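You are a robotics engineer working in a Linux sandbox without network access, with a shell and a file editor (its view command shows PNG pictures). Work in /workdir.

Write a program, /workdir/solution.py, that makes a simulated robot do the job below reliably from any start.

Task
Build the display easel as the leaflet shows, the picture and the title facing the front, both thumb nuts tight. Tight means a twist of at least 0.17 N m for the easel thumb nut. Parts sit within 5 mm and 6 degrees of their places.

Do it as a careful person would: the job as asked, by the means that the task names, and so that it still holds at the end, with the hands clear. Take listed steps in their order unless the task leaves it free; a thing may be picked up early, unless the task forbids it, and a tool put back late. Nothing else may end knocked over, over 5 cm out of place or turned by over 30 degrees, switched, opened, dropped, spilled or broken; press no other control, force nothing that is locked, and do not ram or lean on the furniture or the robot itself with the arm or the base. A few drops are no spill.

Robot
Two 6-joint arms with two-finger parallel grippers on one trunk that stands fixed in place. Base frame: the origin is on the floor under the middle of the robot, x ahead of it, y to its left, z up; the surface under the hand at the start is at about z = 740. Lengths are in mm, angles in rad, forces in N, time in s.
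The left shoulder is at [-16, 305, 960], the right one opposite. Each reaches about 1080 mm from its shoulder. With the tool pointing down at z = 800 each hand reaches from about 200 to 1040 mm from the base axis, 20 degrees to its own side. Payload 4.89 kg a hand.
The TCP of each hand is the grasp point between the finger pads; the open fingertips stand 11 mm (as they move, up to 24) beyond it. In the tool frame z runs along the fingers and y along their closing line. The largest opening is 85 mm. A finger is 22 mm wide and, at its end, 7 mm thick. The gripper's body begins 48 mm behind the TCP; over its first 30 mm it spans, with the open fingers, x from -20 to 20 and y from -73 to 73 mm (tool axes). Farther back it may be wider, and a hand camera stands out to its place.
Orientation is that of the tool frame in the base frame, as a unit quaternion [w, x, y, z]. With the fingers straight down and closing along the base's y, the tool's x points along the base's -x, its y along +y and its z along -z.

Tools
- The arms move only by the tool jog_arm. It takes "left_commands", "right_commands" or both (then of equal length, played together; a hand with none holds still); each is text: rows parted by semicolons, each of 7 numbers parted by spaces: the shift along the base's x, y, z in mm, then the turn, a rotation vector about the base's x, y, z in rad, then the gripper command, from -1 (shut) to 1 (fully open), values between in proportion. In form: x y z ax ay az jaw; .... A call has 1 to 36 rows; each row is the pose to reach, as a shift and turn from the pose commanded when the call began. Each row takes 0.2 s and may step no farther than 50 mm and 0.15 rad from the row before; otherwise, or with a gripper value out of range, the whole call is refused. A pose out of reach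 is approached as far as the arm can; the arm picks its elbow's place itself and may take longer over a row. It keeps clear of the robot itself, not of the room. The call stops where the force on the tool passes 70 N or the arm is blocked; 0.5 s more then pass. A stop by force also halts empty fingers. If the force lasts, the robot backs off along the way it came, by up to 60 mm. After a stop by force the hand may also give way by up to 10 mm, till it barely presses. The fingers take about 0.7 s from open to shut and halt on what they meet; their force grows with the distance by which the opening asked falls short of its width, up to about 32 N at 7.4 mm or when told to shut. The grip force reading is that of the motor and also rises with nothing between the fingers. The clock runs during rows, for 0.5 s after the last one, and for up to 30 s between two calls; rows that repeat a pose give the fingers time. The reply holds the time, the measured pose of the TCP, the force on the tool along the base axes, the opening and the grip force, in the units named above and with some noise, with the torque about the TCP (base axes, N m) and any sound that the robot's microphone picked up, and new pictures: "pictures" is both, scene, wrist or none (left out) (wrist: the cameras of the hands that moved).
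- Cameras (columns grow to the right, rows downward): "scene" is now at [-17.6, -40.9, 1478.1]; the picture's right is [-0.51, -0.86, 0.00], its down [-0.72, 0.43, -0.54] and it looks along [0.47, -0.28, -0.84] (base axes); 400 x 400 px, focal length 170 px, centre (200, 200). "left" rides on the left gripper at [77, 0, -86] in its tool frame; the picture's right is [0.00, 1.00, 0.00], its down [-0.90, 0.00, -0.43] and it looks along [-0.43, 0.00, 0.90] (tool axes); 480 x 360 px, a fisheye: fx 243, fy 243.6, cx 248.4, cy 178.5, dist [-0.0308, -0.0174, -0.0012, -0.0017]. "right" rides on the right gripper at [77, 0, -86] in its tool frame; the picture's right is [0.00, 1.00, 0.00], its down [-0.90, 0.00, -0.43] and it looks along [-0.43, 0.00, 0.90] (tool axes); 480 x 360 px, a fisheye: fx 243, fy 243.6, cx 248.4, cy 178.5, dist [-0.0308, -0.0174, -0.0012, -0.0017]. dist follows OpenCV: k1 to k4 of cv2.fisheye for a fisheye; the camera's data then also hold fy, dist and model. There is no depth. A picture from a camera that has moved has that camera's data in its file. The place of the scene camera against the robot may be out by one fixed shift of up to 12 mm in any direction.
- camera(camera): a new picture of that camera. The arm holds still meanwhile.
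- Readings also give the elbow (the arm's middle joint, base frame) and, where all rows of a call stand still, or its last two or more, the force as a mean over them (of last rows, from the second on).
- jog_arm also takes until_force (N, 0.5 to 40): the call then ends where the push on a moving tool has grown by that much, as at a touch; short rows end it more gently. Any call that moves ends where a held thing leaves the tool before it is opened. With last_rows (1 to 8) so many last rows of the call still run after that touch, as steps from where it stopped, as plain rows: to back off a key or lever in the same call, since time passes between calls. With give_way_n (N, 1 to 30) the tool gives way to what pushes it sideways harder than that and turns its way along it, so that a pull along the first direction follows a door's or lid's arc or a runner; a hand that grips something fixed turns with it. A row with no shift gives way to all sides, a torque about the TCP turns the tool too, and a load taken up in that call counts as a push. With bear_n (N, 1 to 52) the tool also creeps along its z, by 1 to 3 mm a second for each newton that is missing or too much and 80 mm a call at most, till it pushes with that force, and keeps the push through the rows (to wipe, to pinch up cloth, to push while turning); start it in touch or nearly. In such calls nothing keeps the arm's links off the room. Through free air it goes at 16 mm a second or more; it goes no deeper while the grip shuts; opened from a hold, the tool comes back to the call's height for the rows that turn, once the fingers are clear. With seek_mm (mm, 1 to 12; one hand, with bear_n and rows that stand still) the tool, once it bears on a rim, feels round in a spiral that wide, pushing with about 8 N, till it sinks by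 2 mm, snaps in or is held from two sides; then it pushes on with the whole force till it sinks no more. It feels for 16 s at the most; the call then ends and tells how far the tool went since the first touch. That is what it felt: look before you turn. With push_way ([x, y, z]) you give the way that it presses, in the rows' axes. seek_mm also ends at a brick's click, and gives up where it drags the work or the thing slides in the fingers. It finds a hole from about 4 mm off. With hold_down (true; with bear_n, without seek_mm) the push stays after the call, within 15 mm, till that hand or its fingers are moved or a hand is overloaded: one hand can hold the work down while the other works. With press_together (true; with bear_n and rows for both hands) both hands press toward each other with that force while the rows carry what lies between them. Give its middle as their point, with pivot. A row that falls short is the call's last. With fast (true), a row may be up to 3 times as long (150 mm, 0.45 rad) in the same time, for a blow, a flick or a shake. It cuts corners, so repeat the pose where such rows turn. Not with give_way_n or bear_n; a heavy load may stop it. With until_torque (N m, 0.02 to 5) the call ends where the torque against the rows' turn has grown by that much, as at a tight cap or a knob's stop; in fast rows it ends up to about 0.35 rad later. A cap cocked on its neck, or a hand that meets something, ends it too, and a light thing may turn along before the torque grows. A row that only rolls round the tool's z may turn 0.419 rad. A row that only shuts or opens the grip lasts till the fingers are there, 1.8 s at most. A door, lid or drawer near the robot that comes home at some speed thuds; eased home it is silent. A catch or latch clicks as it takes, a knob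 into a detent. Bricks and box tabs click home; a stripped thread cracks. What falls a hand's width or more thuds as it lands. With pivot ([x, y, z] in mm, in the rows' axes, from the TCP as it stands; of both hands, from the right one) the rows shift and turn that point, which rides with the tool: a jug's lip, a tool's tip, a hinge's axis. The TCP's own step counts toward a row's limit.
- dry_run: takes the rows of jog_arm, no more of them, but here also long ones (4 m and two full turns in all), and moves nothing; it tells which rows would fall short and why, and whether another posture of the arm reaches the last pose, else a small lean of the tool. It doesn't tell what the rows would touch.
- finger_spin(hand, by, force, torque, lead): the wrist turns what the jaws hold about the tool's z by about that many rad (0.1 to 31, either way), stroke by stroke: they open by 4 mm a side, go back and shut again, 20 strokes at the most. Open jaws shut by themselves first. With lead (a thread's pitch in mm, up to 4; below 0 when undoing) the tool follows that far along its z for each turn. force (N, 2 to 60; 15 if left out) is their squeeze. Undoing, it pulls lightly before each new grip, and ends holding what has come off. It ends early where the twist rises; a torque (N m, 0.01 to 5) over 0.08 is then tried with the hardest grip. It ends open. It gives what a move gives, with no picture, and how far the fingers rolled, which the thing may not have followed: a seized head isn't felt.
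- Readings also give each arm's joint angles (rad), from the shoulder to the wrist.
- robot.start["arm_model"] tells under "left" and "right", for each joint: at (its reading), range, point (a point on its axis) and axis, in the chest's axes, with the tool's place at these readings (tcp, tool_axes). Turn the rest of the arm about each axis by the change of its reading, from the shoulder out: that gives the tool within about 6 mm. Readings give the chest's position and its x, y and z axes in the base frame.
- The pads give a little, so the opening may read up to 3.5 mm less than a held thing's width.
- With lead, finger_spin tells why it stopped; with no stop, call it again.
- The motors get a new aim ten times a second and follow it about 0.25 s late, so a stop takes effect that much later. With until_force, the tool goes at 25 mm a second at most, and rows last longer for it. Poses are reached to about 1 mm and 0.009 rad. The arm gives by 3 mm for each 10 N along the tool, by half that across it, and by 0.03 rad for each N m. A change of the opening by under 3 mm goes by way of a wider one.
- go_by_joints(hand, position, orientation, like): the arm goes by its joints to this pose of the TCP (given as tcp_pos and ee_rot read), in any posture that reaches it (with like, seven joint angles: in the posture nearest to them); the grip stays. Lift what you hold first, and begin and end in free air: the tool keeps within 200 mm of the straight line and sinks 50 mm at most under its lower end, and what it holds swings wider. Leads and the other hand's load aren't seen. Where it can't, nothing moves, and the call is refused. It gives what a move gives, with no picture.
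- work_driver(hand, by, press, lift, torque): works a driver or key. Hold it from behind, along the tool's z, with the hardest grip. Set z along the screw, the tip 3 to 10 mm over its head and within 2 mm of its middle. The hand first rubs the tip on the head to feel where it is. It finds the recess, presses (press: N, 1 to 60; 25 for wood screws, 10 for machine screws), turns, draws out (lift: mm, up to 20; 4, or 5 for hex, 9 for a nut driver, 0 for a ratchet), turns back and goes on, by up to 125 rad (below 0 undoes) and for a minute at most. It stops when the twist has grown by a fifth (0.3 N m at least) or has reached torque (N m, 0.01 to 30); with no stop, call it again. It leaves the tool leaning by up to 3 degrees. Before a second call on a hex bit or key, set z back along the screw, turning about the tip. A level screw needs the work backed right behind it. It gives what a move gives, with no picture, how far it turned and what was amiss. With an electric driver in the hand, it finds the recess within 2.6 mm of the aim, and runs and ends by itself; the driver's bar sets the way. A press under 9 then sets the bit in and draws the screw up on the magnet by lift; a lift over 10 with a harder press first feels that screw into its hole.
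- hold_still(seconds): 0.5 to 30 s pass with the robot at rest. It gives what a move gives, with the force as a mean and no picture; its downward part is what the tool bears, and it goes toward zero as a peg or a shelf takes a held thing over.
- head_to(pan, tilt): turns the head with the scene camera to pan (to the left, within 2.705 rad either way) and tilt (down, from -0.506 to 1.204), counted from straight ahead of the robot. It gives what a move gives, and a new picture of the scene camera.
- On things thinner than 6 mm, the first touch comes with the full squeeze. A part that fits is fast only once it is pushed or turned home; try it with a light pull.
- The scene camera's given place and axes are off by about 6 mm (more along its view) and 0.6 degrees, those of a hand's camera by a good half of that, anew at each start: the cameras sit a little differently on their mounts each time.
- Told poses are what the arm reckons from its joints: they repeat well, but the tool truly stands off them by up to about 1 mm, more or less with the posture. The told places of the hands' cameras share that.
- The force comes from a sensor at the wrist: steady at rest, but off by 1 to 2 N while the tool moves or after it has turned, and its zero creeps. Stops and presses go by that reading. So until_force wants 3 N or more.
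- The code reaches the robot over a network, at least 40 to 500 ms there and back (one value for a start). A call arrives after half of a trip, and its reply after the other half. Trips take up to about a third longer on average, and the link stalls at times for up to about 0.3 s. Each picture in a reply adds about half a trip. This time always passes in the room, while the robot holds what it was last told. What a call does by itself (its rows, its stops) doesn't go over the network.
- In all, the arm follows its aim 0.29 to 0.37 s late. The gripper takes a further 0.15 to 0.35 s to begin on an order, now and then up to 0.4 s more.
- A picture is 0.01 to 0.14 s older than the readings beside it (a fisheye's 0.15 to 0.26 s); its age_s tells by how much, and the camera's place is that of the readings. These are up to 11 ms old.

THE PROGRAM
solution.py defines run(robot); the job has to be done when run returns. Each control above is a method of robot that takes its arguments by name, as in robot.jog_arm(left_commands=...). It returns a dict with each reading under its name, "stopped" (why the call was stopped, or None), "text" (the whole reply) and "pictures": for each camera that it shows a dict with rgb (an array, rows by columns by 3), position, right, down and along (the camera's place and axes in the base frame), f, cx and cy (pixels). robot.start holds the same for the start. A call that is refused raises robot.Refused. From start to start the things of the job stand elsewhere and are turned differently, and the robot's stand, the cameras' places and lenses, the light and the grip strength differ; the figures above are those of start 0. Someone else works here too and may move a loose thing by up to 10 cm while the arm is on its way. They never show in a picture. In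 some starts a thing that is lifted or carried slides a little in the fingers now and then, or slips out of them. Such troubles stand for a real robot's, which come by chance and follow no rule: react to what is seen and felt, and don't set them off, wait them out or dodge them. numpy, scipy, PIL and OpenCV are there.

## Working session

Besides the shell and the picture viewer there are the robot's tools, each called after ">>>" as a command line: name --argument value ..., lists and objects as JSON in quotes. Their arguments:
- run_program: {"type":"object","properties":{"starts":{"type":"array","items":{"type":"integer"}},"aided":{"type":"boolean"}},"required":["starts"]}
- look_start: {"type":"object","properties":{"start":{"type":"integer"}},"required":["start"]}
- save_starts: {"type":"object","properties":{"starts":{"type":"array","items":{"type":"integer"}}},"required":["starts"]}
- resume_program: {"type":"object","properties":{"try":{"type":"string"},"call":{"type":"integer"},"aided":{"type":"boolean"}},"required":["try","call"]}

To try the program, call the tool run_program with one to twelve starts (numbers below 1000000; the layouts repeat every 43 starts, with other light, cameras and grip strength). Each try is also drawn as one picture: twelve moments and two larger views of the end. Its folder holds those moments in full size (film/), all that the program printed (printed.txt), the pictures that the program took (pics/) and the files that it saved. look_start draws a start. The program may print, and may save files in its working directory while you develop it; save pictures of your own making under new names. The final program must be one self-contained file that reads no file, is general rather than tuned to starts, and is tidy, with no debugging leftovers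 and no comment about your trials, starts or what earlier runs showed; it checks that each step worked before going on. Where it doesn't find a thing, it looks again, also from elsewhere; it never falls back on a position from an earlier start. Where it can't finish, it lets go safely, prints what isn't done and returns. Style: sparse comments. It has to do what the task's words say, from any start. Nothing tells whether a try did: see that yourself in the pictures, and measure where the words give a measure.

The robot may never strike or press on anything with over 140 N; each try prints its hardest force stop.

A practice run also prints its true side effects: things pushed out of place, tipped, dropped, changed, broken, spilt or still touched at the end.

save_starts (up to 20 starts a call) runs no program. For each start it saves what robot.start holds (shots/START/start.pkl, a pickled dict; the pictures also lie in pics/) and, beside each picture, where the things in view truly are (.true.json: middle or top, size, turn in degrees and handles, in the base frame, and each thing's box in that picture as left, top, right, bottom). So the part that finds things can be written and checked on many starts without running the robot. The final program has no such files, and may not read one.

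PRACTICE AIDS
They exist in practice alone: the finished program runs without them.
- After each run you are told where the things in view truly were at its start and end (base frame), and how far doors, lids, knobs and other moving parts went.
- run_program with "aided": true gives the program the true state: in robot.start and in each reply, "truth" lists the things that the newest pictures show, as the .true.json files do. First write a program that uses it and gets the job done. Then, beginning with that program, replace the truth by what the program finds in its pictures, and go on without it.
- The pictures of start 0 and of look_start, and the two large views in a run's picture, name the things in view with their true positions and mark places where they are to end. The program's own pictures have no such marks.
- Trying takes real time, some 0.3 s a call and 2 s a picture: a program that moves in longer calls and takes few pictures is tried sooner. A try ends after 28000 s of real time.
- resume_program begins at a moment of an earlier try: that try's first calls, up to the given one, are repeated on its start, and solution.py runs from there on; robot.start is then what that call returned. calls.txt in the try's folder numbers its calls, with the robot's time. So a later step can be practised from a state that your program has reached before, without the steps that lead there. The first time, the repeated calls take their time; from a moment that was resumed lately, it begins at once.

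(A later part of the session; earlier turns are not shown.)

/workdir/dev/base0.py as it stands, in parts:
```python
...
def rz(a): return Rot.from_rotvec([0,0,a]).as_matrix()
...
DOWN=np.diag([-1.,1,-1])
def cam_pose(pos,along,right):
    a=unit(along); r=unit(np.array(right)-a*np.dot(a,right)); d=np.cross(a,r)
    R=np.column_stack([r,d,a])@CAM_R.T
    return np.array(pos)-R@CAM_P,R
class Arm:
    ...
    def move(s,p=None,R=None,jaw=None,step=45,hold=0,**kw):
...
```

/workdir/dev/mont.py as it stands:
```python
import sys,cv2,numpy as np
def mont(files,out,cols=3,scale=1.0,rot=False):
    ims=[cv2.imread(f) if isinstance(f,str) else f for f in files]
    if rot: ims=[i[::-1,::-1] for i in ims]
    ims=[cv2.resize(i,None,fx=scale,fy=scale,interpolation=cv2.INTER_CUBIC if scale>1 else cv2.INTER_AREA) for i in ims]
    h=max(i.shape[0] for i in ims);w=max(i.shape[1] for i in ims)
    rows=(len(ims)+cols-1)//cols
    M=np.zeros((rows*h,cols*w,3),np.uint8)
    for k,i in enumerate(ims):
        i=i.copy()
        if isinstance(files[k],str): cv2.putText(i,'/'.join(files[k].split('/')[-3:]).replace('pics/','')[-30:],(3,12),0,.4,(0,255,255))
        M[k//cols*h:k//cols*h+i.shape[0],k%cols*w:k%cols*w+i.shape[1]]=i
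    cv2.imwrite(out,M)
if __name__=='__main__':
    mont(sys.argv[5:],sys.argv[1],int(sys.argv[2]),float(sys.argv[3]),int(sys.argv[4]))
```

>>> run_program --starts '[0]' --aided true

```text
start 0: the program ran to its end; ended at 34 s after 18 calls; force stops 0; side effects: none; picture: runs/005_start0/film.png
truly, at the start (base frame, mm): weighted easel plinth middle [481.0, -324.0, 755.0], turned -92.0 degrees; easel post middle [442.0, -163.0, 748.0], turned -82.0 degrees; tusk peg middle [368.0, -244.0, 745.0], turned 67.0 degrees; thick washer middle [258.0, -72.0, 743.0], turned -149.0 degrees; easel post middle [430.0, -92.0, 748.0], turned -85.0 degrees; tusk peg middle [330.0, -523.0, 745.0], turned -8.0 degrees; thick washer middle [285.0, -238.0, 743.0], turned 87.0 degrees; wide picture ledge middle [229.0, -372.0, 748.0], turned 90.0 degrees; display picture middle [456.0, 6.0, 796.0], turned 16.0 degrees; clamp bar middle [434.0, -590.0, 748.0], turned -3.0 degrees; head rail middle [420.0, -653.0, 746.0], turned -7.0 degrees; sloped title block middle [321.0, -352.0, 750.0], turned -121.0 degrees; easel thumb nut middle [400.0, -503.0, 747.0], turned 127.0 degrees; easel thumb nut middle [380.0, -413.0, 747.0], turned -113.0 degrees; grooved picture block middle [456.0, 6.0, 749.0], turned 16.0 degrees; easel leaflet middle [685.0, -285.0, 873.0], turned -87.0 degrees
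truly, at the end (base frame, mm): weighted easel plinth middle [481.0, -324.0, 755.0], turned -92.0 degrees; easel post middle [442.0, -163.0, 748.0], turned -82.0 degrees; tusk peg middle [368.0, -244.0, 745.0], turned 67.0 degrees; thick washer middle [258.0, -72.0, 743.0], turned -149.0 degrees; easel post middle [430.0, -92.0, 748.0], turned -85.0 degrees; tusk peg middle [330.0, -523.0, 745.0], turned -8.0 degrees; thick washer middle [285.0, -238.0, 743.0], turned 87.0 degrees; wide picture ledge middle [229.0, -372.0, 748.0], turned 90.0 degrees; display picture middle [456.0, 6.0, 796.0], turned 16.0 degrees; clamp bar middle [434.0, -590.0, 748.0], turned -3.0 degrees; head rail middle [420.0, -653.0, 746.0], turned -7.0 degrees; sloped title block middle [321.0, -352.0, 750.0], turned -121.0 degrees; easel thumb nut middle [400.0, -503.0, 747.0], turned 127.0 degrees; easel thumb nut middle [380.0, -413.0, 747.0], turned -113.0 degrees; easel leaflet middle [685.0, -285.0, 873.0], turned -87.0 degrees; grooved picture block middle [456.0, 6.0, 749.0], turned 16.0 degrees
': 90, 'foot_top_z': [740.0, 756.0]}, {'name': 'tusk peg', 'centre': [330.0, -523.0, 745.0], 'size': [20.0, 46.0, 10.0], 'yaw': -8.0, 'tilt': 0, 'foot_top_z': [740.0, 750.0]}, {'name': 'thick washer', 'centre': [285.0, -238.0, 743.0], 'size': [22.0, 22.0, 6.0], 'yaw': 87.0, 'tilt': 0, 'foot_top_z': [740.0, 746.0]}, {'name': 'wide picture ledge', 'centre': [229.0, -372.0, 748.0], 'size': [216.0, 44.0, 16.0], 'yaw': 90.0, 'tilt': 0, 'foot_top_z': [740.0, 756.0]}, {'name': 'display picture', 'centre': [456.0, 6.0, 796.0], 'size': [140.0, 16.0, 100.0], 'yaw': 16.0, 'tilt': 0, 'foot_top_z': [746.0, 846.0]}, {'name': 'clamp bar', 'centre': [434.0, -590.0, 748.0], 'size': [208.0, 30.0, 16.0], 'yaw':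 -3.0, 'tilt': 0, 'foot_top_z': [740.0, 756.0]}, {'name': 'head rail', 'centre': [420.0, -653.0, 746.0], 'size': [208.0, 24.0, 12.0], 'yaw': -7.0, 'tilt': 0, 'foot_top_z': [740.0, 752.0]}, {'name': 'sloped title block', 'centre': [321.0, -352.0, 750.0], 'size': [64.0, 18.0, 20.0], 'yaw': -121.0, 'tilt': 0, 'foot_top_z': [740.0, 760.0]}, {'name': 'easel thumb nut', 'centre': [400.0, -503.0, 747.0], 'size': [25.0, 25.0, 14.0], 'yaw': 127.0, 'tilt': 0, 'foot_top_z': [740.0, 754.0]}, {'name': 'easel thumb nut', 'centre': [380.0, -413.0, 747.0], 'size': [25.0, 25.0, 14.0], 'yaw': -113.0, 'tilt': 0, 'foot_top_z': [740.0, 754.0]}, {'name': 'grooved picture block', 'centre': [456.0, 6.0, 749.0], 'size': [100.0, 50.0, 18.0], 'yaw': 16.0, 'tilt': 0, 'foot_top_z': [740.0, 758.0]}, {'name': 'easel leaflet', 'centre': [685.0, -285.0, 873.0], 'size': [420.0, 193.0, 265.0], 'yaw': -87.0, 'tilt': 0, 'foot_top_z': [740.0, 1005.0]}]}
time_s: 4.9
left_tcp_pos: [449.9, 299.7, 1050.2]
left_ee_rot: [0.0, 0.0, 1.0, 0.0]
left_ft_force: [0.4, -0.3, -0.3]
left_mean force: [-0.01, -0.49, -0.27]
left_moment: [0.05, 0.06, 0.0]
left_grip_width: 85.2
left_grasp_force: 0.1
left_joint angles: [-0.035, -0.232, 0.0, 2.012, 1.78, 1.571, -0.035]
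left_elbow: [-37.9, 410.0, 1373.9]
right_tcp_pos: [516.3, -293.9, 995.5]
right_ee_rot: [0.297, -0.026, 0.954, 0.008]
right_ft_force: [0.0, -2.2, 1.2]
right_mean force: [0.91, -1.86, 1.69]
right_moment: [0.2, 0.08, 0.09]
right_grip_width: 85.2
right_grasp_force: 0.0
right_joint angles: [-0.049, -0.188, 0.0, 2.417, 2.831, 1.513, -0.084]
right_elbow: [-20.1, -409.1, 1377.0]
right joints allow a turn about the tool's z of: [3.142, -2.967]
chest position: [0.0, -0.1, 960.0]
chest axes: [[1.0, 0.0, 0.0], [0.0, 1.0, 0.0], [0.0, 0.0, 1.0]]
head pan, tilt: [-0.539, 0.995]
```

```bash
cd /workdir && ls runs/005_start0 runs/005_start0/pics | head -70; head -c 2500 runs/005_start0/printed.txt; cat runs/005_start0/calls.txt | cut -c1-200 | head -5; python3 dev/mont.py tmp/a.png 1 3 1 $(ls runs/005_start0/pics/*right.png | sed -n 2p)
```

```text
runs/005_start0:
calls.txt
film
film.png
pics
printed.txt
solution.py

runs/005_start0/pics:
000_left.json
000_left.png
000_right.json
000_right.png
000_scene.json
000_scene.png
002_right.json
002_right.png
003_right.json
003_right.png
005_right.json
005_right.png
006_right.json
006_right.png
007_right.json
007_right.png
008_right.json
008_right.png
010_right.json
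010_right.png
011_right.json
011_right.png
012_right.json
012_right.png
014_right.json
014_right.png
015_right.json
015_right.png
016_right.json
016_right.png
018_right.json
018_right.png
019_right.json
019_right.png
020_right.json
020_right.png
021_right.json
021_right.png
['Refused', 'start']
time_s: 2.5
left_tcp_pos: [449.6, 299.8, 1050.2]
left_ee_rot: [0.001, 0.0, 1.0, -0.002]
left_ft_force: [0.0, -0.7, 0.0]
left_moment: [0.12, 0.02, 0.0]
left_grip_width: 85.2
left_grasp_force: 0.1
left_joint angles: [-0.038, -0.236, 0.0, 2.016, 1.782, 1.566, -0.038]
left_elbow: [-39.1, 409.0, 1372.9]
right_tcp_pos: [349.0, -437.9, 1064.6]
right_ee_rot: [0.001, 0.001, 1.0, 0.0]
right_ft_force: [0.2, -0.4, 0.3]
right_moment: [0.06, 0.01, 0.01]
right_grip_width: 85.2
right_grasp_force: 0.1
right_joint angles: [-0.543, -0.588, 0.0, 2.176, 1.592, 1.571, -0.541]
right_elbow: [-137.9, -292.0, 1314.2]
left joints allow a turn about the tool's z of: [2.967, -2.967]
chest position: [-0.1, 0.0, 960.0]
chest axes: [[1.0, 0.0001, 0.0], [-0.0001, 1.0, -0.0001], [0.0, 0.0001, 1.0]]
head pan, tilt: [-0.539, 0.995]
{'stopped': None, 'time_s': 2.5, 'left_tcp_pos': [449.6, 299.8, 1050.2], 'left_ee_rot': [0.001, 0.0, 1.0, -0.002], 'left_ft_force': [0.0, -0.7, 0.0], 'left_moment': [0.12, 0.02, 0.0], 'left_grip_width': 85.2, 'left_grasp_force': 0.1, 'left_joint angles': [-0.038, -0.236, 0.0, 2.016, 1.782, 1.566, -0.038], 'left_elbow': [-39.1, 409.0, 1372.9], 'right_tcp_pos': [349.0, -437.9, 1064.6], 'right_ee_rot': [0.001, 0.001, 1.0, 0.0], 'right_ft_force': [0.2, -0.4, 0.3], 'right_moment': [0.06, 0.01, 0.01], 'right_grip_width': 85.2, 'right_grasp_force': 0.1, 'right_joint angles': [-0.543, -0.588, 0.0, 2.176, 1.592, 1.571, -0.541], 'right_elbow': [-137.9, -292.0, 1314.2], "left joints allow a turn about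 the tool's z of": [2.967, -2.967], 'chest position': [-0.1, 0.0, 960.0], 'chest axes': [[1.0, 0.0001, 0.0], [-0.0001, 1.0, -0.0001], [0.0, 0.0001, 1.0]], 'head pan, tilt': [-0.539, 0.995], 'truth': [{'name': 'weighted easel plinth', 'centre': [481.0, -324.0, 755.0], 'size': [230.0, 110.0, 30.0], 'yaw': -92.0, 'tilt': 0, 'foot_top_z': [740.0, 770.0]}, {'name': 'easel post', 'centre': [442.0, -163.0, 748.0], 'size': [16.0, 16.0, 237.0], 'yaw': -82.0, 'tilt': 90, 'foot_top_z': [740.0, 756.0]}, {'name': 'tusk peg', 'centre': [368.0, -244.0, 745.0], 'size': [20.0, 46.0, 10.0], 'yaw': 67.0, 'tilt': 0, 'foot_top_z': [740.0, 750.0]}, {'name': 'thick washer', 'centre': [258.0, -72.0, 743.0], 'size': [22.0, 22.0, 6.0], 'yaw': -149.0, 'tilt': 0, 'foot_top_z': [740.0, 746.0]}, {'name': 'easel post', 'centre': [430.0, -92.0, 748.0], 'size': [16.0, 16.0, 237.0], 'yaw': -85.0, 'tilt': 90, 'foot_top_z': [740.0, 756.0]}, {'name': 'tusk peg', 'centre': [330.0, -523.0, 745.0]1 2.5 s jog_arm
2 4.9 s jog_arm
3 7.3 s jog_arm
4 8.9 s jog_arm
5 10.5 s jog_arm
```

View /workdir/tmp/a.png

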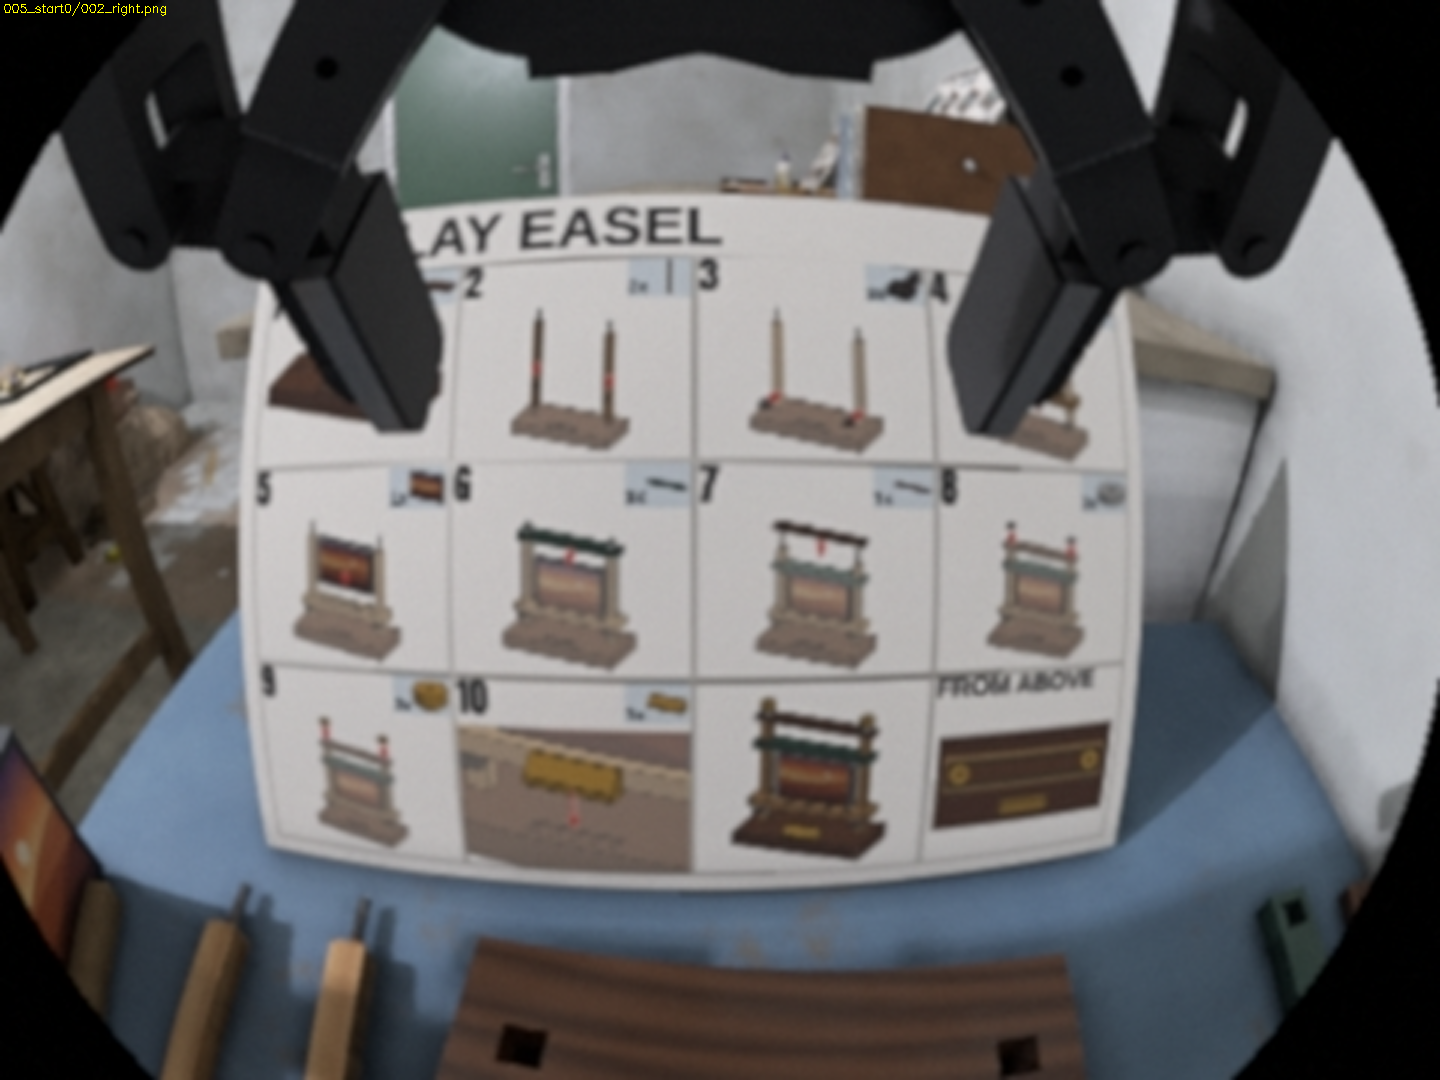

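```bash
cd /workdir && cat > dev/cam.py <<'E'
import json,cv2,numpy as np
def load(f):
    c=json.load(open(f[:-4]+'.json')); c={k:(np.array(v) if isinstance(v,list) else v) for k,v in c.items()}
    c['rgb']=cv2.imread(f)[...,::-1].copy(); return c
def proj(c,P):
    d=np.asarray(P,float)-c['position']; x,y,z=d@c['right'],d@c['down'],d@c['along']
    if 'dist' not in c: return np.stack([c['cx']+c['f']*x/z,c['cy']+c['f']*y/z],-1)
    r=np.hypot(x,y)+1e-9; t=np.arctan2(r,z); k=c['dist']; t2=t*t
    s=t*(1+t2*(k[0]+t2*(k[1]+t2*(k[2]+t2*k[3]))))/r
    return np.stack([c['cx']+c['f']*x*s,c['cy']+c['fy']*y*s],-1)
def plane(c,o,u,v,w,h,res):
    a,b=np.meshgrid(np.arange(-w/2,w/2,res),np.arange(-h/2,h/2,res))
    m=proj(c,np.array(o)+a[...,None]*np.array(u)+b[...,None]*np.array(v)).astype(np.float32)
    return cv2.remap(c['rgb'],m[...,0],m[...,1],cv2.INTER_CUBIC)[...,::-1].copy()
E
python3 - <<'E'
import sys;sys.path.insert(0,'dev')
from cam import *;from mont import mont;import glob
fs=sorted(glob.glob('runs/005_start0/pics/*right.png'))[2:]
ims=[]
for k in (0,1,3,4,5,6,8,9,10,11,13,14):
    c=load(fs[k]); ims.append(plane(c,c['position']+150*c['along']-25*c['down'],-c['right'],-c['down'],170,130,.36))
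mont(ims,'tmp/a.png',4)
E
```

```text
(no output)
```

View /workdir/tmp/a.png

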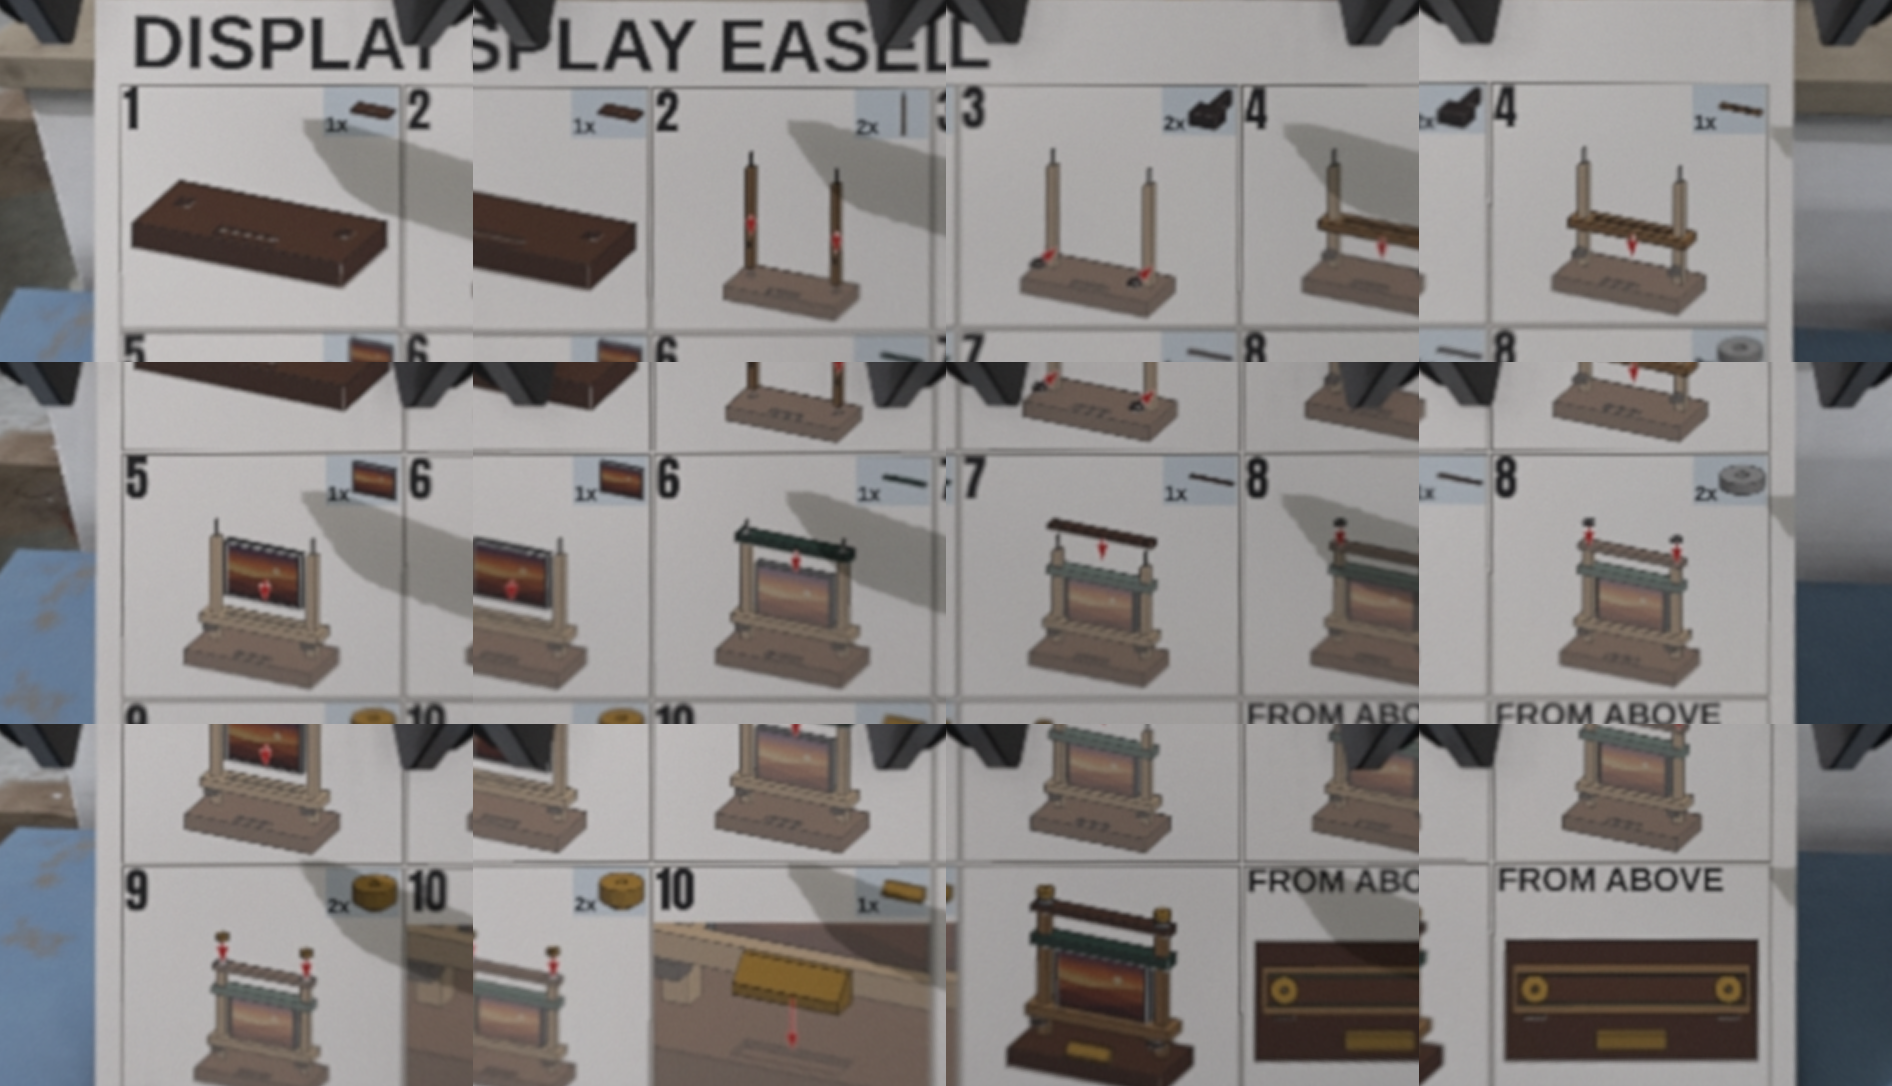

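```bash
cd /workdir && python3 - <<'E'
import sys;sys.path.insert(0,'dev')
from cam import *
for s in range(46):
    o=[]
    for h in('left','right'):
        c=load(f'shots/{s}/pics/000_{h}.png'); g=c['rgb'].mean(2).astype(np.float32)[30:330,80:400]
        gr=lambda g:np.percentile(np.hypot(cv2.Sobel(g,-1,1,0),cv2.Sobel(g,-1,0,1)),99.5)
        n=np.median(np.abs(g-cv2.medianBlur(g,3)))
        o.append('%.2f n%.1f m%3d f%.1f %.1f c%.1f %.1f %s'%(gr(g)/gr(cv2.GaussianBlur(g,(0,0),2)),n,g.mean(),c['f'],c['fy'],c['cx'],c['cy'],np.round(c['dist'][:2],3)))
    if s<24: print(s,' | '.join(o))
E
```

```text
0 2.43 n0.3 m 93 f243.0 243.6 c248.4 178.5 [-0.031 -0.017] | 1.96 n0.0 m 88 f243.0 243.6 c248.4 178.5 [-0.031 -0.017]
1 2.23 n1.0 m135 f243.0 243.6 c248.4 178.5 [-0.031 -0.017] | 2.33 n0.3 m124 f243.0 243.6 c248.4 178.5 [-0.031 -0.017]
2 2.04 n1.0 m126 f243.0 243.6 c248.4 178.5 [-0.031 -0.017] | 1.96 n0.3 m123 f243.0 243.6 c248.4 178.5 [-0.031 -0.017]
3 2.21 n1.0 m128 f243.0 243.6 c248.4 178.5 [-0.031 -0.017] | 2.50 n0.7 m 98 f243.0 243.6 c248.4 178.5 [-0.031 -0.017]
4 2.26 n0.3 m131 f243.0 243.6 c248.4 178.5 [-0.031 -0.017] | 2.32 n0.3 m114 f243.0 243.6 c248.4 178.5 [-0.031 -0.017]
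5 2.67 n0.3 m138 f243.0 243.6 c248.4 178.5 [-0.031 -0.017] | 2.04 n0.3 m124 f243.0 243.6 c248.4 178.5 [-0.031 -0.017]
6 2.39 n1.0 m124 f243.0 243.6 c248.4 178.5 [-0.031 -0.017] | 2.00 n1.0 m113 f243.0 243.6 c248.4 178.5 [-0.031 -0.017]
7 2.30 n0.7 m128 f243.0 243.6 c248.4 178.5 [-0.031 -0.017] | 1.84 n0.3 m 94 f243.0 243.6 c248.4 178.5 [-0.031 -0.017]
8 2.22 n0.3 m113 f243.0 243.6 c248.4 178.5 [-0.031 -0.017] | 2.10 n0.3 m104 f243.0 243.6 c248.4 178.5 [-0.031 -0.017]
9 2.29 n0.3 m126 f243.0 243.6 c248.4 178.5 [-0.031 -0.017] | 2.33 n1.0 m113 f243.0 243.6 c248.4 178.5 [-0.031 -0.017]
10 2.29 n0.3 m144 f243.0 243.6 c248.4 178.5 [-0.031 -0.017] | 2.40 n0.7 m115 f243.0 243.6 c248.4 178.5 [-0.031 -0.017]
11 1.97 n0.3 m 97 f243.0 243.6 c248.4 178.5 [-0.031 -0.017] | 2.52 n0.3 m 92 f243.0 243.6 c248.4 178.5 [-0.031 -0.017]
12 2.24 n1.0 m129 f243.0 243.6 c248.4 178.5 [-0.031 -0.017] | 2.34 n0.3 m104 f243.0 243.6 c248.4 178.5 [-0.031 -0.017]
13 2.32 n1.0 m107 f243.0 243.6 c248.4 178.5 [-0.031 -0.017] | 2.16 n0.3 m 82 f243.0 243.6 c248.4 178.5 [-0.031 -0.017]
14 2.12 n0.7 m112 f243.0 243.6 c248.4 178.5 [-0.031 -0.017] | 2.59 n0.3 m118 f243.0 243.6 c248.4 178.5 [-0.031 -0.017]
15 2.64 n0.3 m118 f243.0 243.6 c248.4 178.5 [-0.031 -0.017] | 1.86 n0.7 m 94 f243.0 243.6 c248.4 178.5 [-0.031 -0.017]
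16 2.11 n0.3 m150 f243.0 243.6 c248.4 178.5 [-0.031 -0.017] | 1.97 n0.3 m 89 f243.0 243.6 c248.4 178.5 [-0.031 -0.017]
17 2.47 n0.7 m101 f243.0 243.6 c248.4 178.5 [-0.031 -0.017] | 2.55 n0.3 m 97 f243.0 243.6 c248.4 178.5 [-0.031 -0.017]
18 2.20 n1.0 m116 f243.0 243.6 c248.4 178.5 [-0.031 -0.017] | 2.11 n0.7 m101 f243.0 243.6 c248.4 178.5 [-0.031 -0.017]
19 2.33 n0.3 m150 f243.0 243.6 c248.4 178.5 [-0.031 -0.017] | 2.30 n0.7 m 95 f243.0 243.6 c248.4 178.5 [-0.031 -0.017]
20 1.88 n0.7 m114 f243.0 243.6 c248.4 178.5 [-0.031 -0.017] | 2.19 n0.3 m 89 f243.0 243.6 c248.4 178.5 [-0.031 -0.017]
21 2.44 n0.3 m119 f243.0 243.6 c248.4 178.5 [-0.031 -0.017] | 2.42 n0.3 m113 f243.0 243.6 c248.4 178.5 [-0.031 -0.017]
22 2.26 n0.3 m104 f243.0 243.6 c248.4 178.5 [-0.031 -0.017] | 2.79 n1.0 m105 f243.0 243.6 c248.4 178.5 [-0.031 -0.017]
23 2.53 n0.7 m156 f243.0 243.6 c248.4 178.5 [-0.031 -0.017] | 2.06 n0.3 m136 f243.0 243.6 c248.4 178.5 [-0.031 -0.017]
```

```bash
cd /workdir && cat dev/base0.py > solution.py; cat >> solution.py <<'E'
def run(robot):
    L,A=Arm(robot,'left'),Arm(robot,'right')
    T=robot.start['truth']; out=[]
    L.move([450,350,1050])
    def shot(tag,p,R):
        r=A.move(p,R,hold=3,pictures='wrist'); out.append((tag,r))
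    def look(tag,tgt,yaw,tilt,dist):
        a=rz(yaw)@np.array([np.sin(tilt),0,-np.cos(tilt)])
        p,R=cam_pose(np.array(tgt)-a*dist,a,rz(yaw)@np.array([0,1,0])); shot(tag,p,R)
    for i,t in enumerate(T):
        n=t['name']; c=np.array(t['centre']); a=np.radians(t['yaw']); u=np.array([np.cos(a),np.sin(a),0]); v=np.array([-u[1],u[0],0])
        c[2]=t['foot_top_z'][1]
        if 'leaflet' in n or 'grooved' in n or 'display' in n: continue
        A.move([A.p[0],A.p[1],880],DOWN); A.move([c[0],c[1],880],DOWN)
        if 'plinth' in n:
            for k in(-88,0,88): look(f'{i} {n}',c+u*k-v*(25 if k==0 else -10),0,0.1,135)
            look(f'{i} {n}',c,0,0.0,220)
        elif 'post' in n:
            if sum(o[0].endswith('post') for o in out): continue
            for k in(-70,0,90): look(f'{i} {n}',c+v*k,0,0.1,150)
            look(f'{i} {n}',c,np.pi/2,0.1,210)
        elif t['size'][0]>200:
            for k in(-85,85): look(f'{i} {n}',c+u*k,0,0.1,130)
            look(f'{i} {n}',c,0,0.0,230)
        elif c[1]<-50:
            look(f'{i} {n}',c,0,0.05,125); look(f'{i} {n}',c,0,0.9,150); look(f'{i} {n}',c,1.3,0.9,165)
    A.move([A.p[0],A.p[1],950],DOWN)
    t=[t for t in T if 'display' in t['name']][0]; c=np.array(t['centre']); a=np.radians(t['yaw'])
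    look('pic',c,a+np.pi/2,.9,220); look('pic',c,a+np.pi/2,0.1,220); look('pic',c,a,0.1,200); look('pic',c,a,.8,240)
    pickle.dump((T,out),open('survey.pkl','wb'))
E
```

```text
(no output)
```

>>> run_program --starts '[17]' --aided true

```text
start 17: the program ran to its end; ended at 146 s after 67 calls; force stops 2, the hardest at 70 N; side effects: none; picture: runs/006_start17/film.png
truly, at the start (base frame, mm): weighted easel plinth middle [565.0, -291.0, 755.0], turned -84.0 degrees; easel post middle [476.0, -136.0, 748.0], turned -91.0 degrees; tusk peg middle [365.0, -200.0, 745.0], turned -19.0 degrees; thick washer middle [662.0, -260.0, 743.0], turned -72.0 degrees; easel post middle [539.0, -95.0, 748.0], turned -90.0 degrees; tusk peg middle [529.0, 16.0, 745.0], turned 163.0 degrees; thick washer middle [442.0, -334.0, 743.0], turned -171.0 degrees; wide picture ledge middle [504.0, -495.0, 748.0], turned 9.0 degrees; display picture middle [649.0, -36.0, 796.0], turned 13.0 degrees; clamp bar middle [521.0, -580.0, 748.0], turned -1.0 degrees; head rail middle [575.0, -659.0, 746.0], turned 3.0 degrees; sloped title block middle [458.0, -272.0, 750.0], turned -85.0 degrees; easel thumb nut middle [400.0, -392.0, 747.0], turned 86.0 degrees; easel thumb nut middle [448.0, -403.0, 747.0], turned -121.0 degrees; grooved picture block middle [649.0, -36.0, 749.0], turned 13.0 degrees; easel leaflet middle [799.0, -306.0, 873.0], turned -91.0 degrees
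truly, at the end (base frame, mm): weighted easel plinth middle [565.0, -291.0, 755.0], turned -84.0 degrees; easel post middle [476.0, -136.0, 748.0], turned -91.0 degrees; tusk peg middle [365.0, -200.0, 745.0], turned -19.0 degrees; thick washer middle [662.0, -260.0, 743.0], turned -72.0 degrees; easel post middle [539.0, -95.0, 748.0], turned -90.0 degrees; tusk peg middle [529.0, 16.0, 745.0], turned 163.0 degrees; thick washer middle [442.0, -334.0, 743.0], turned -171.0 degrees; wide picture ledge middle [622.0, -479.0, 748.0], turned 9.0 degrees; display picture middle [648.0, -36.0, 796.0], turned 13.0 degrees; clamp bar middle [678.0, -572.0, 748.0], turned 0.0 degrees; head rail middle [575.0, -659.0, 746.0], turned 3.0 degrees; sloped title block middle [456.0, -273.0, 749.0], turned -92.0 degrees; easel thumb nut middle [400.0, -392.0, 747.0], turned 86.0 degrees; easel thumb nut middle [448.0, -403.0, 747.0], turned -121.0 degrees; grooved picture block middle [649.0, -36.0, 749.0], turned 13.0 degrees; easel leaflet middle [829.0, -311.0, 873.0], turned -90.0 degrees
STOP stopped in row 4 (right hand): the force on the tool passed its limit at 70 N (the readings are from after the stop); the commanded pose is now the measured one
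STOP stopped in row 4 (right hand): the force on the tool passed its limit at 70 N (the readings are from after the stop); the commanded pose is now the measured one
```

```bash
cd /workdir && ls runs/006_start17 runs/006_start17/film; python3 - <<'E'
import sys;sys.path.insert(0,'dev')
import pickle,cv2
from mont import mont
T,out=pickle.load(open('runs/006_start17/survey.pkl','rb'))
for k,(tag,r) in enumerate(out):
    print(k,tag,r['time_s'],r['right_tcp_pos'],r['stopped'] is not None,[t['centre'] for t in r['truth'] if t['name'] in('clamp bar','wide picture ledge','easel leaflet')])
E
```

```text
runs/006_start17:
calls.txt
film
film.png
pics
printed.txt
solution.py
survey.pkl

runs/006_start17/film:
00_0s.png
01_12s.png
02_23s.png
03_36s.png
04_51s.png
05_63s.png
06_82s.png
07_93s.png
08_107s.png
09_121s.png
10_137s.png
11_146s.png
0 0 weighted easel plinth 7.9 [595.2, -202.5, 797.4] False [[504.0, -495.0, 748.0], [521.0, -580.0, 748.0], [799.0, -306.0, 873.0]]
1 0 weighted easel plinth 9.9 [569.9, -293.8, 797.3] False [[504.0, -495.0, 748.0], [521.0, -580.0, 748.0], [799.0, -306.0, 873.0]]
2 0 weighted easel plinth 11.8 [614.0, -377.8, 797.4] False [[504.0, -495.0, 748.0], [521.0, -580.0, 748.0], [799.0, -306.0, 873.0]]
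3 0 weighted easel plinth 13.8 [597.1, -291.3, 879.1] False [[504.0, -495.0, 748.0], [521.0, -580.0, 748.0], [799.0, -306.0, 873.0]]
4 1 easel post 19.1 [434.0, -135.4, 798.7] False [[504.0, -495.0, 748.0], [521.0, -580.0, 748.0], [799.0, -306.0, 873.0]]
5 1 easel post 20.8 [503.8, -136.6, 798.7] False [[504.0, -495.0, 748.0], [521.0, -580.0, 748.0], [799.0, -306.0, 873.0]]
6 1 easel post 22.8 [594.3, -138.0, 798.4] False [[504.0, -495.0, 748.0], [521.0, -580.0, 748.0], [799.0, -306.0, 873.0]]
7 1 easel post 26.6 [475.9, -113.7, 858.1] False [[504.0, -495.0, 748.0], [521.0, -580.0, 748.0], [799.0, -306.0, 873.0]]
8 2 tusk peg 33.3 [396.5, -199.8, 765.8] False [[504.0, -495.0, 748.0], [521.0, -580.0, 748.0], [799.0, -306.0, 873.0]]
9 2 tusk peg 36.2 [354.5, -200.7, 799.7] False [[504.0, -495.0, 748.0], [521.0, -580.0, 748.0], [799.0, -306.0, 873.0]]
10 2 tusk peg 37.4 [354.9, -202.5, 800.8] False [[504.0, -495.0, 748.0], [521.0, -580.0, 748.0], [799.0, -306.0, 873.0]]
11 3 thick washer 43.8 [678.6, -240.7, 792.1] True [[504.0, -495.0, 748.0], [521.0, -580.0, 748.0], [829.0, -311.0, 873.0]]
12 3 thick washer 47.1 [653.0, -260.5, 796.2] False [[504.0, -495.0, 748.0], [521.0, -580.0, 748.0], [829.0, -311.0, 873.0]]
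13 3 thick washer 50.5 [657.2, -281.8, 805.7] False [[504.0, -495.0, 748.0], [521.0, -580.0, 748.0], [829.0, -311.0, 873.0]]
14 6 thick washer 62.7 [474.7, -333.9, 762.1] False [[504.0, -495.0, 748.0], [521.0, -580.0, 748.0], [829.0, -311.0, 873.0]]
15 6 thick washer 65.5 [432.9, -334.0, 796.2] False [[504.0, -495.0, 748.0], [521.0, -580.0, 748.0], [829.0, -311.0, 873.0]]
16 6 thick washer 66.7 [433.1, -337.0, 797.0] False [[504.0, -495.0, 748.0], [521.0, -580.0, 748.0], [829.0, -311.0, 873.0]]
17 7 wide picture ledge 73.0 [450.6, -489.2, 774.7] False [[483.0, -503.0, 748.0], [521.0, -580.0, 748.0], [829.0, -311.0, 873.0]]
18 7 wide picture ledge 75.1 [614.0, -463.5, 772.6] False [[623.0, -481.0, 748.0], [521.0, -580.0, 748.0], [829.0, -311.0, 873.0]]
19 7 wide picture ledge 77.1 [534.0, -476.1, 867.2] False [[616.0, -480.0, 748.0], [521.0, -580.0, 748.0], [829.0, -311.0, 873.0]]
20 9 clamp bar 81.7 [467.2, -560.0, 776.0] False [[615.0, -480.0, 748.0], [521.0, -580.0, 748.0], [829.0, -311.0, 873.0]]
21 9 clamp bar 83.9 [633.8, -562.5, 771.3] False [[622.0, -479.0, 748.0], [521.0, -580.0, 748.0], [829.0, -311.0, 873.0]]
22 9 clamp bar 85.8 [550.9, -560.6, 867.5] False [[622.0, -479.0, 748.0], [521.0, -580.0, 748.0], [829.0, -311.0, 873.0]]
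23 10 head rail 90.5 [523.9, -645.1, 775.3] False [[622.0, -479.0, 748.0], [521.0, -580.0, 748.0], [829.0, -311.0, 873.0]]
24 10 head rail 92.7 [686.9, -635.8, 775.4] False [[622.0, -479.0, 748.0], [680.0, -572.0, 748.0], [829.0, -311.0, 873.0]]
25 10 head rail 94.6 [604.9, -640.2, 863.1] False [[622.0, -479.0, 748.0], [678.0, -572.0, 748.0], [829.0, -311.0, 873.0]]
26 11 sloped title block 100.2 [476.6, -252.8, 805.4] True [[622.0, -479.0, 748.0], [678.0, -572.0, 748.0], [829.0, -311.0, 873.0]]
27 11 sloped title block 103.6 [447.4, -271.8, 809.6] False [[622.0, -479.0, 748.0], [678.0, -572.0, 748.0], [829.0, -311.0, 873.0]]
28 11 sloped title block 107.0 [452.0, -293.4, 819.3] False [[622.0, -479.0, 748.0], [678.0, -572.0, 748.0], [829.0, -311.0, 873.0]]
29 12 easel thumb nut 113.3 [432.0, -391.9, 769.8] False [[622.0, -479.0, 748.0], [678.0, -572.0, 748.0], [829.0, -311.0, 873.0]]
30 12 easel thumb nut 115.2 [398.9, -392.1, 796.3] False [[622.0, -479.0, 748.0], [678.0, -572.0, 748.0], [829.0, -311.0, 873.0]]
31 12 easel thumb nut 118.6 [403.3, -413.8, 805.4] False [[622.0, -479.0, 748.0], [678.0, -572.0, 748.0], [829.0, -311.0, 873.0]]
32 13 easel thumb nut 124.5 [489.2, -402.5, 761.4] False [[622.0, -479.0, 748.0], [678.0, -572.0, 748.0], [829.0, -311.0, 873.0]]
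33 13 easel thumb nut 127.2 [447.1, -403.2, 795.6] False [[622.0, -479.0, 748.0], [678.0, -572.0, 748.0], [829.0, -311.0, 873.0]]
34 13 easel thumb nut 130.6 [451.8, -424.3, 805.5] False [[622.0, -479.0, 748.0], [678.0, -572.0, 748.0], [829.0, -311.0, 873.0]]
35 pic 137.5 [673.5, -99.3, 881.5] False [[622.0, -479.0, 748.0], [678.0, -572.0, 748.0], [829.0, -311.0, 873.0]]
36 pic 140.1 [653.4, -15.1, 900.3] False [[622.0, -479.0, 748.0], [678.0, -572.0, 748.0], [829.0, -311.0, 873.0]]
37 pic 143.8 [681.9, -30.7, 880.6] False [[622.0, -479.0, 748.0], [678.0, -572.0, 748.0], [829.0, -311.0, 873.0]]
38 pic 146.2 [590.4, -51.8, 901.7] False [[622.0, -479.0, 748.0], [678.0, -572.0, 748.0], [829.0, -311.0, 873.0]]
```

View /workdir/runs/006_start17/film.png

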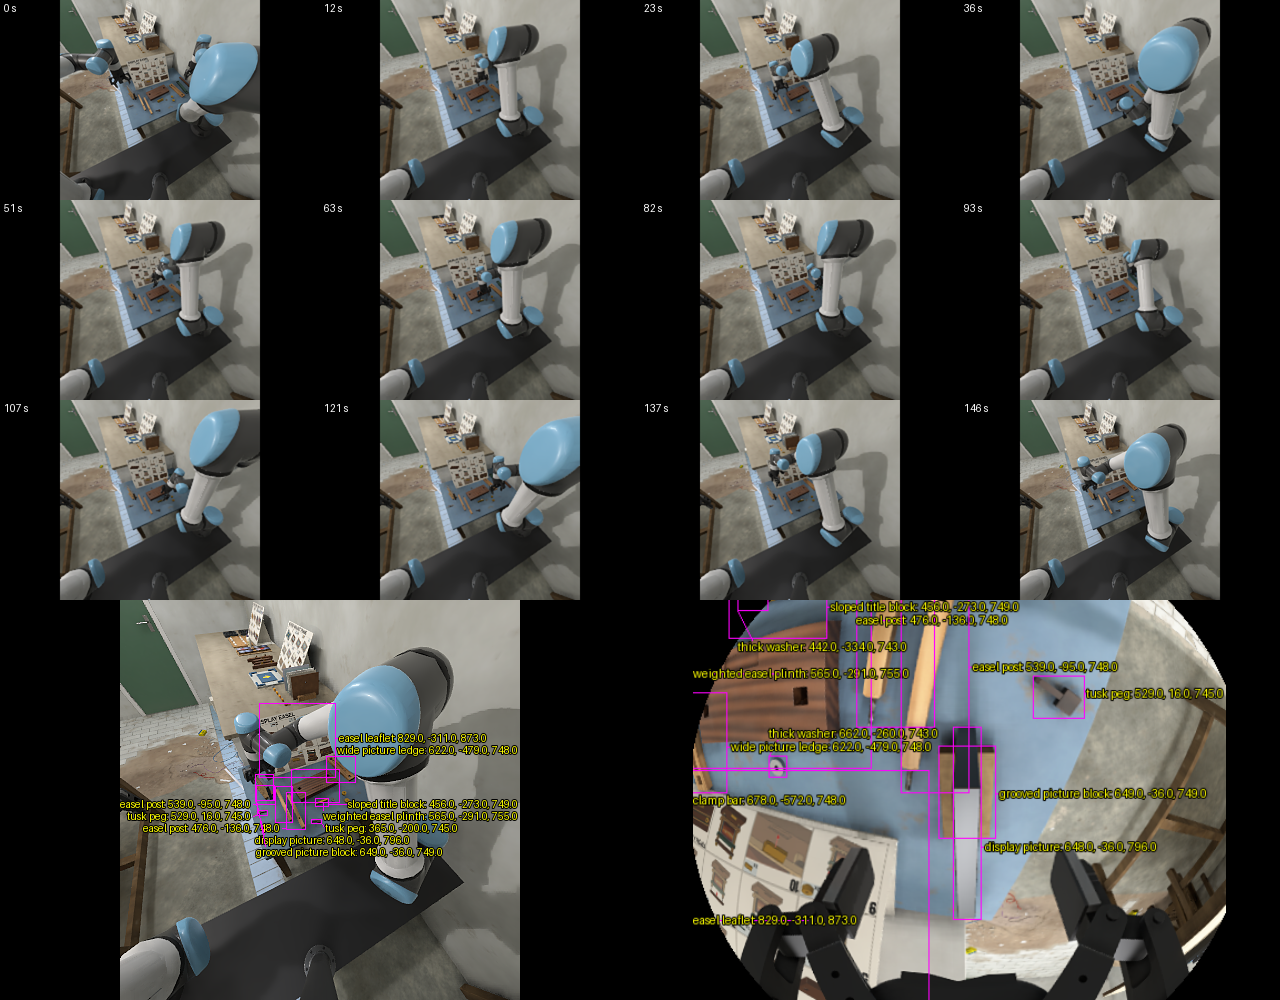

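```bash
cd /workdir && python3 - <<'E'
import sys;sys.path.insert(0,'dev')
import pickle,cv2
from mont import mont
T,out=pickle.load(open('runs/006_start17/survey.pkl','rb'))
for k in (9,10,16): print('\n'.join(l for l in out[k][1]['text'].split('\n') if not l.startswith(('left','chest','head'))));print()
print([ (k,r['right_ee_rot']) for k,(t,r) in enumerate(out) if k in(0,11,14,17,20,23,29)])
from cam import plane
ims=[]
for k in (8,9,14,27,28,29,30,33,32):
    c=out[k][1]['pictures']['right']; ims.append(plane(c,c['position']+130*c['along'],-c['right'],-c['down'],110,90,.22))
mont(ims,'tmp/a.png',3)
E
```

```text
time_s: 36.2
right_tcp_pos: [354.5, -200.7, 799.7]
right_ee_rot: [0.226, 0.0, 0.974, -0.002]
right_ft_force: [1.0, 0.1, -1.3]
right_mean force: [1.07, 0.13, -0.47]
right_moment: [-0.06, 0.03, 0.06]
right_grip_width: 85.2
right_grasp_force: 0.1
right_joint angles: [0.384, 0.3, 0.0, 2.74, 3.464, 1.74, 0.346]
right_elbow: [174.1, -366.1, 1366.1]
right joints allow a turn about the tool's z of: [2.618, -3.316]

time_s: 37.4
right_tcp_pos: [354.9, -202.5, 800.8]
right_ee_rot: [0.225, -0.076, 0.971, 0.017]
right_ft_force: [1.7, 0.3, -1.3]
right_moment: [-0.07, 0.13, 0.03]
right_grip_width: 85.2
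right_grasp_force: 0.1
right_joint angles: [0.311, 0.302, 0.0, 2.775, 3.527, 1.641, 0.14]
right_elbow: [178.1, -375.0, 1366.0]
right hand out of reach, approached as far as the arm can: row 2 (row 2: the arm would meet the robot's body; short by 2.0 mm and 0.105 rad)
right joints allow a turn about the tool's z of: [2.793, -3.142]

time_s: 66.7
right_tcp_pos: [433.1, -337.0, 797.0]
right_ee_rot: [0.226, -0.077, 0.971, 0.012]
right_ft_force: [1.2, 0.1, -1.3]
right_moment: [-0.04, 0.08, 0.03]
right_grip_width: 84.7
right_grasp_force: 0.2
right_joint angles: [-0.255, 0.311, 0.0, 2.779, 3.515, 1.403, -0.377]
right_elbow: [188.0, -446.0, 1364.9]
right hand out of reach, approached as far as the arm can: row 2 (row 2: the arm would meet the robot's body; short by 2.0 mm and 0.105 rad)
right joints allow a turn about the tool's z of: [3.316, -2.618]
stops so far: 1, the hardest at 70 N

[(0, [-0.172, 0.0, 0.985, -0.002]), (11, [-0.114, 0.444, 0.838, -0.297]), (14, [-0.198, 0.001, 0.98, -0.006]), (17, [-0.144, 0.439, 0.828, -0.318]), (20, [-0.138, 0.443, 0.83, -0.309]), (23, [-0.136, 0.444, 0.832, -0.304]), (29, [-0.194, 0.0, 0.981, -0.001])]
```

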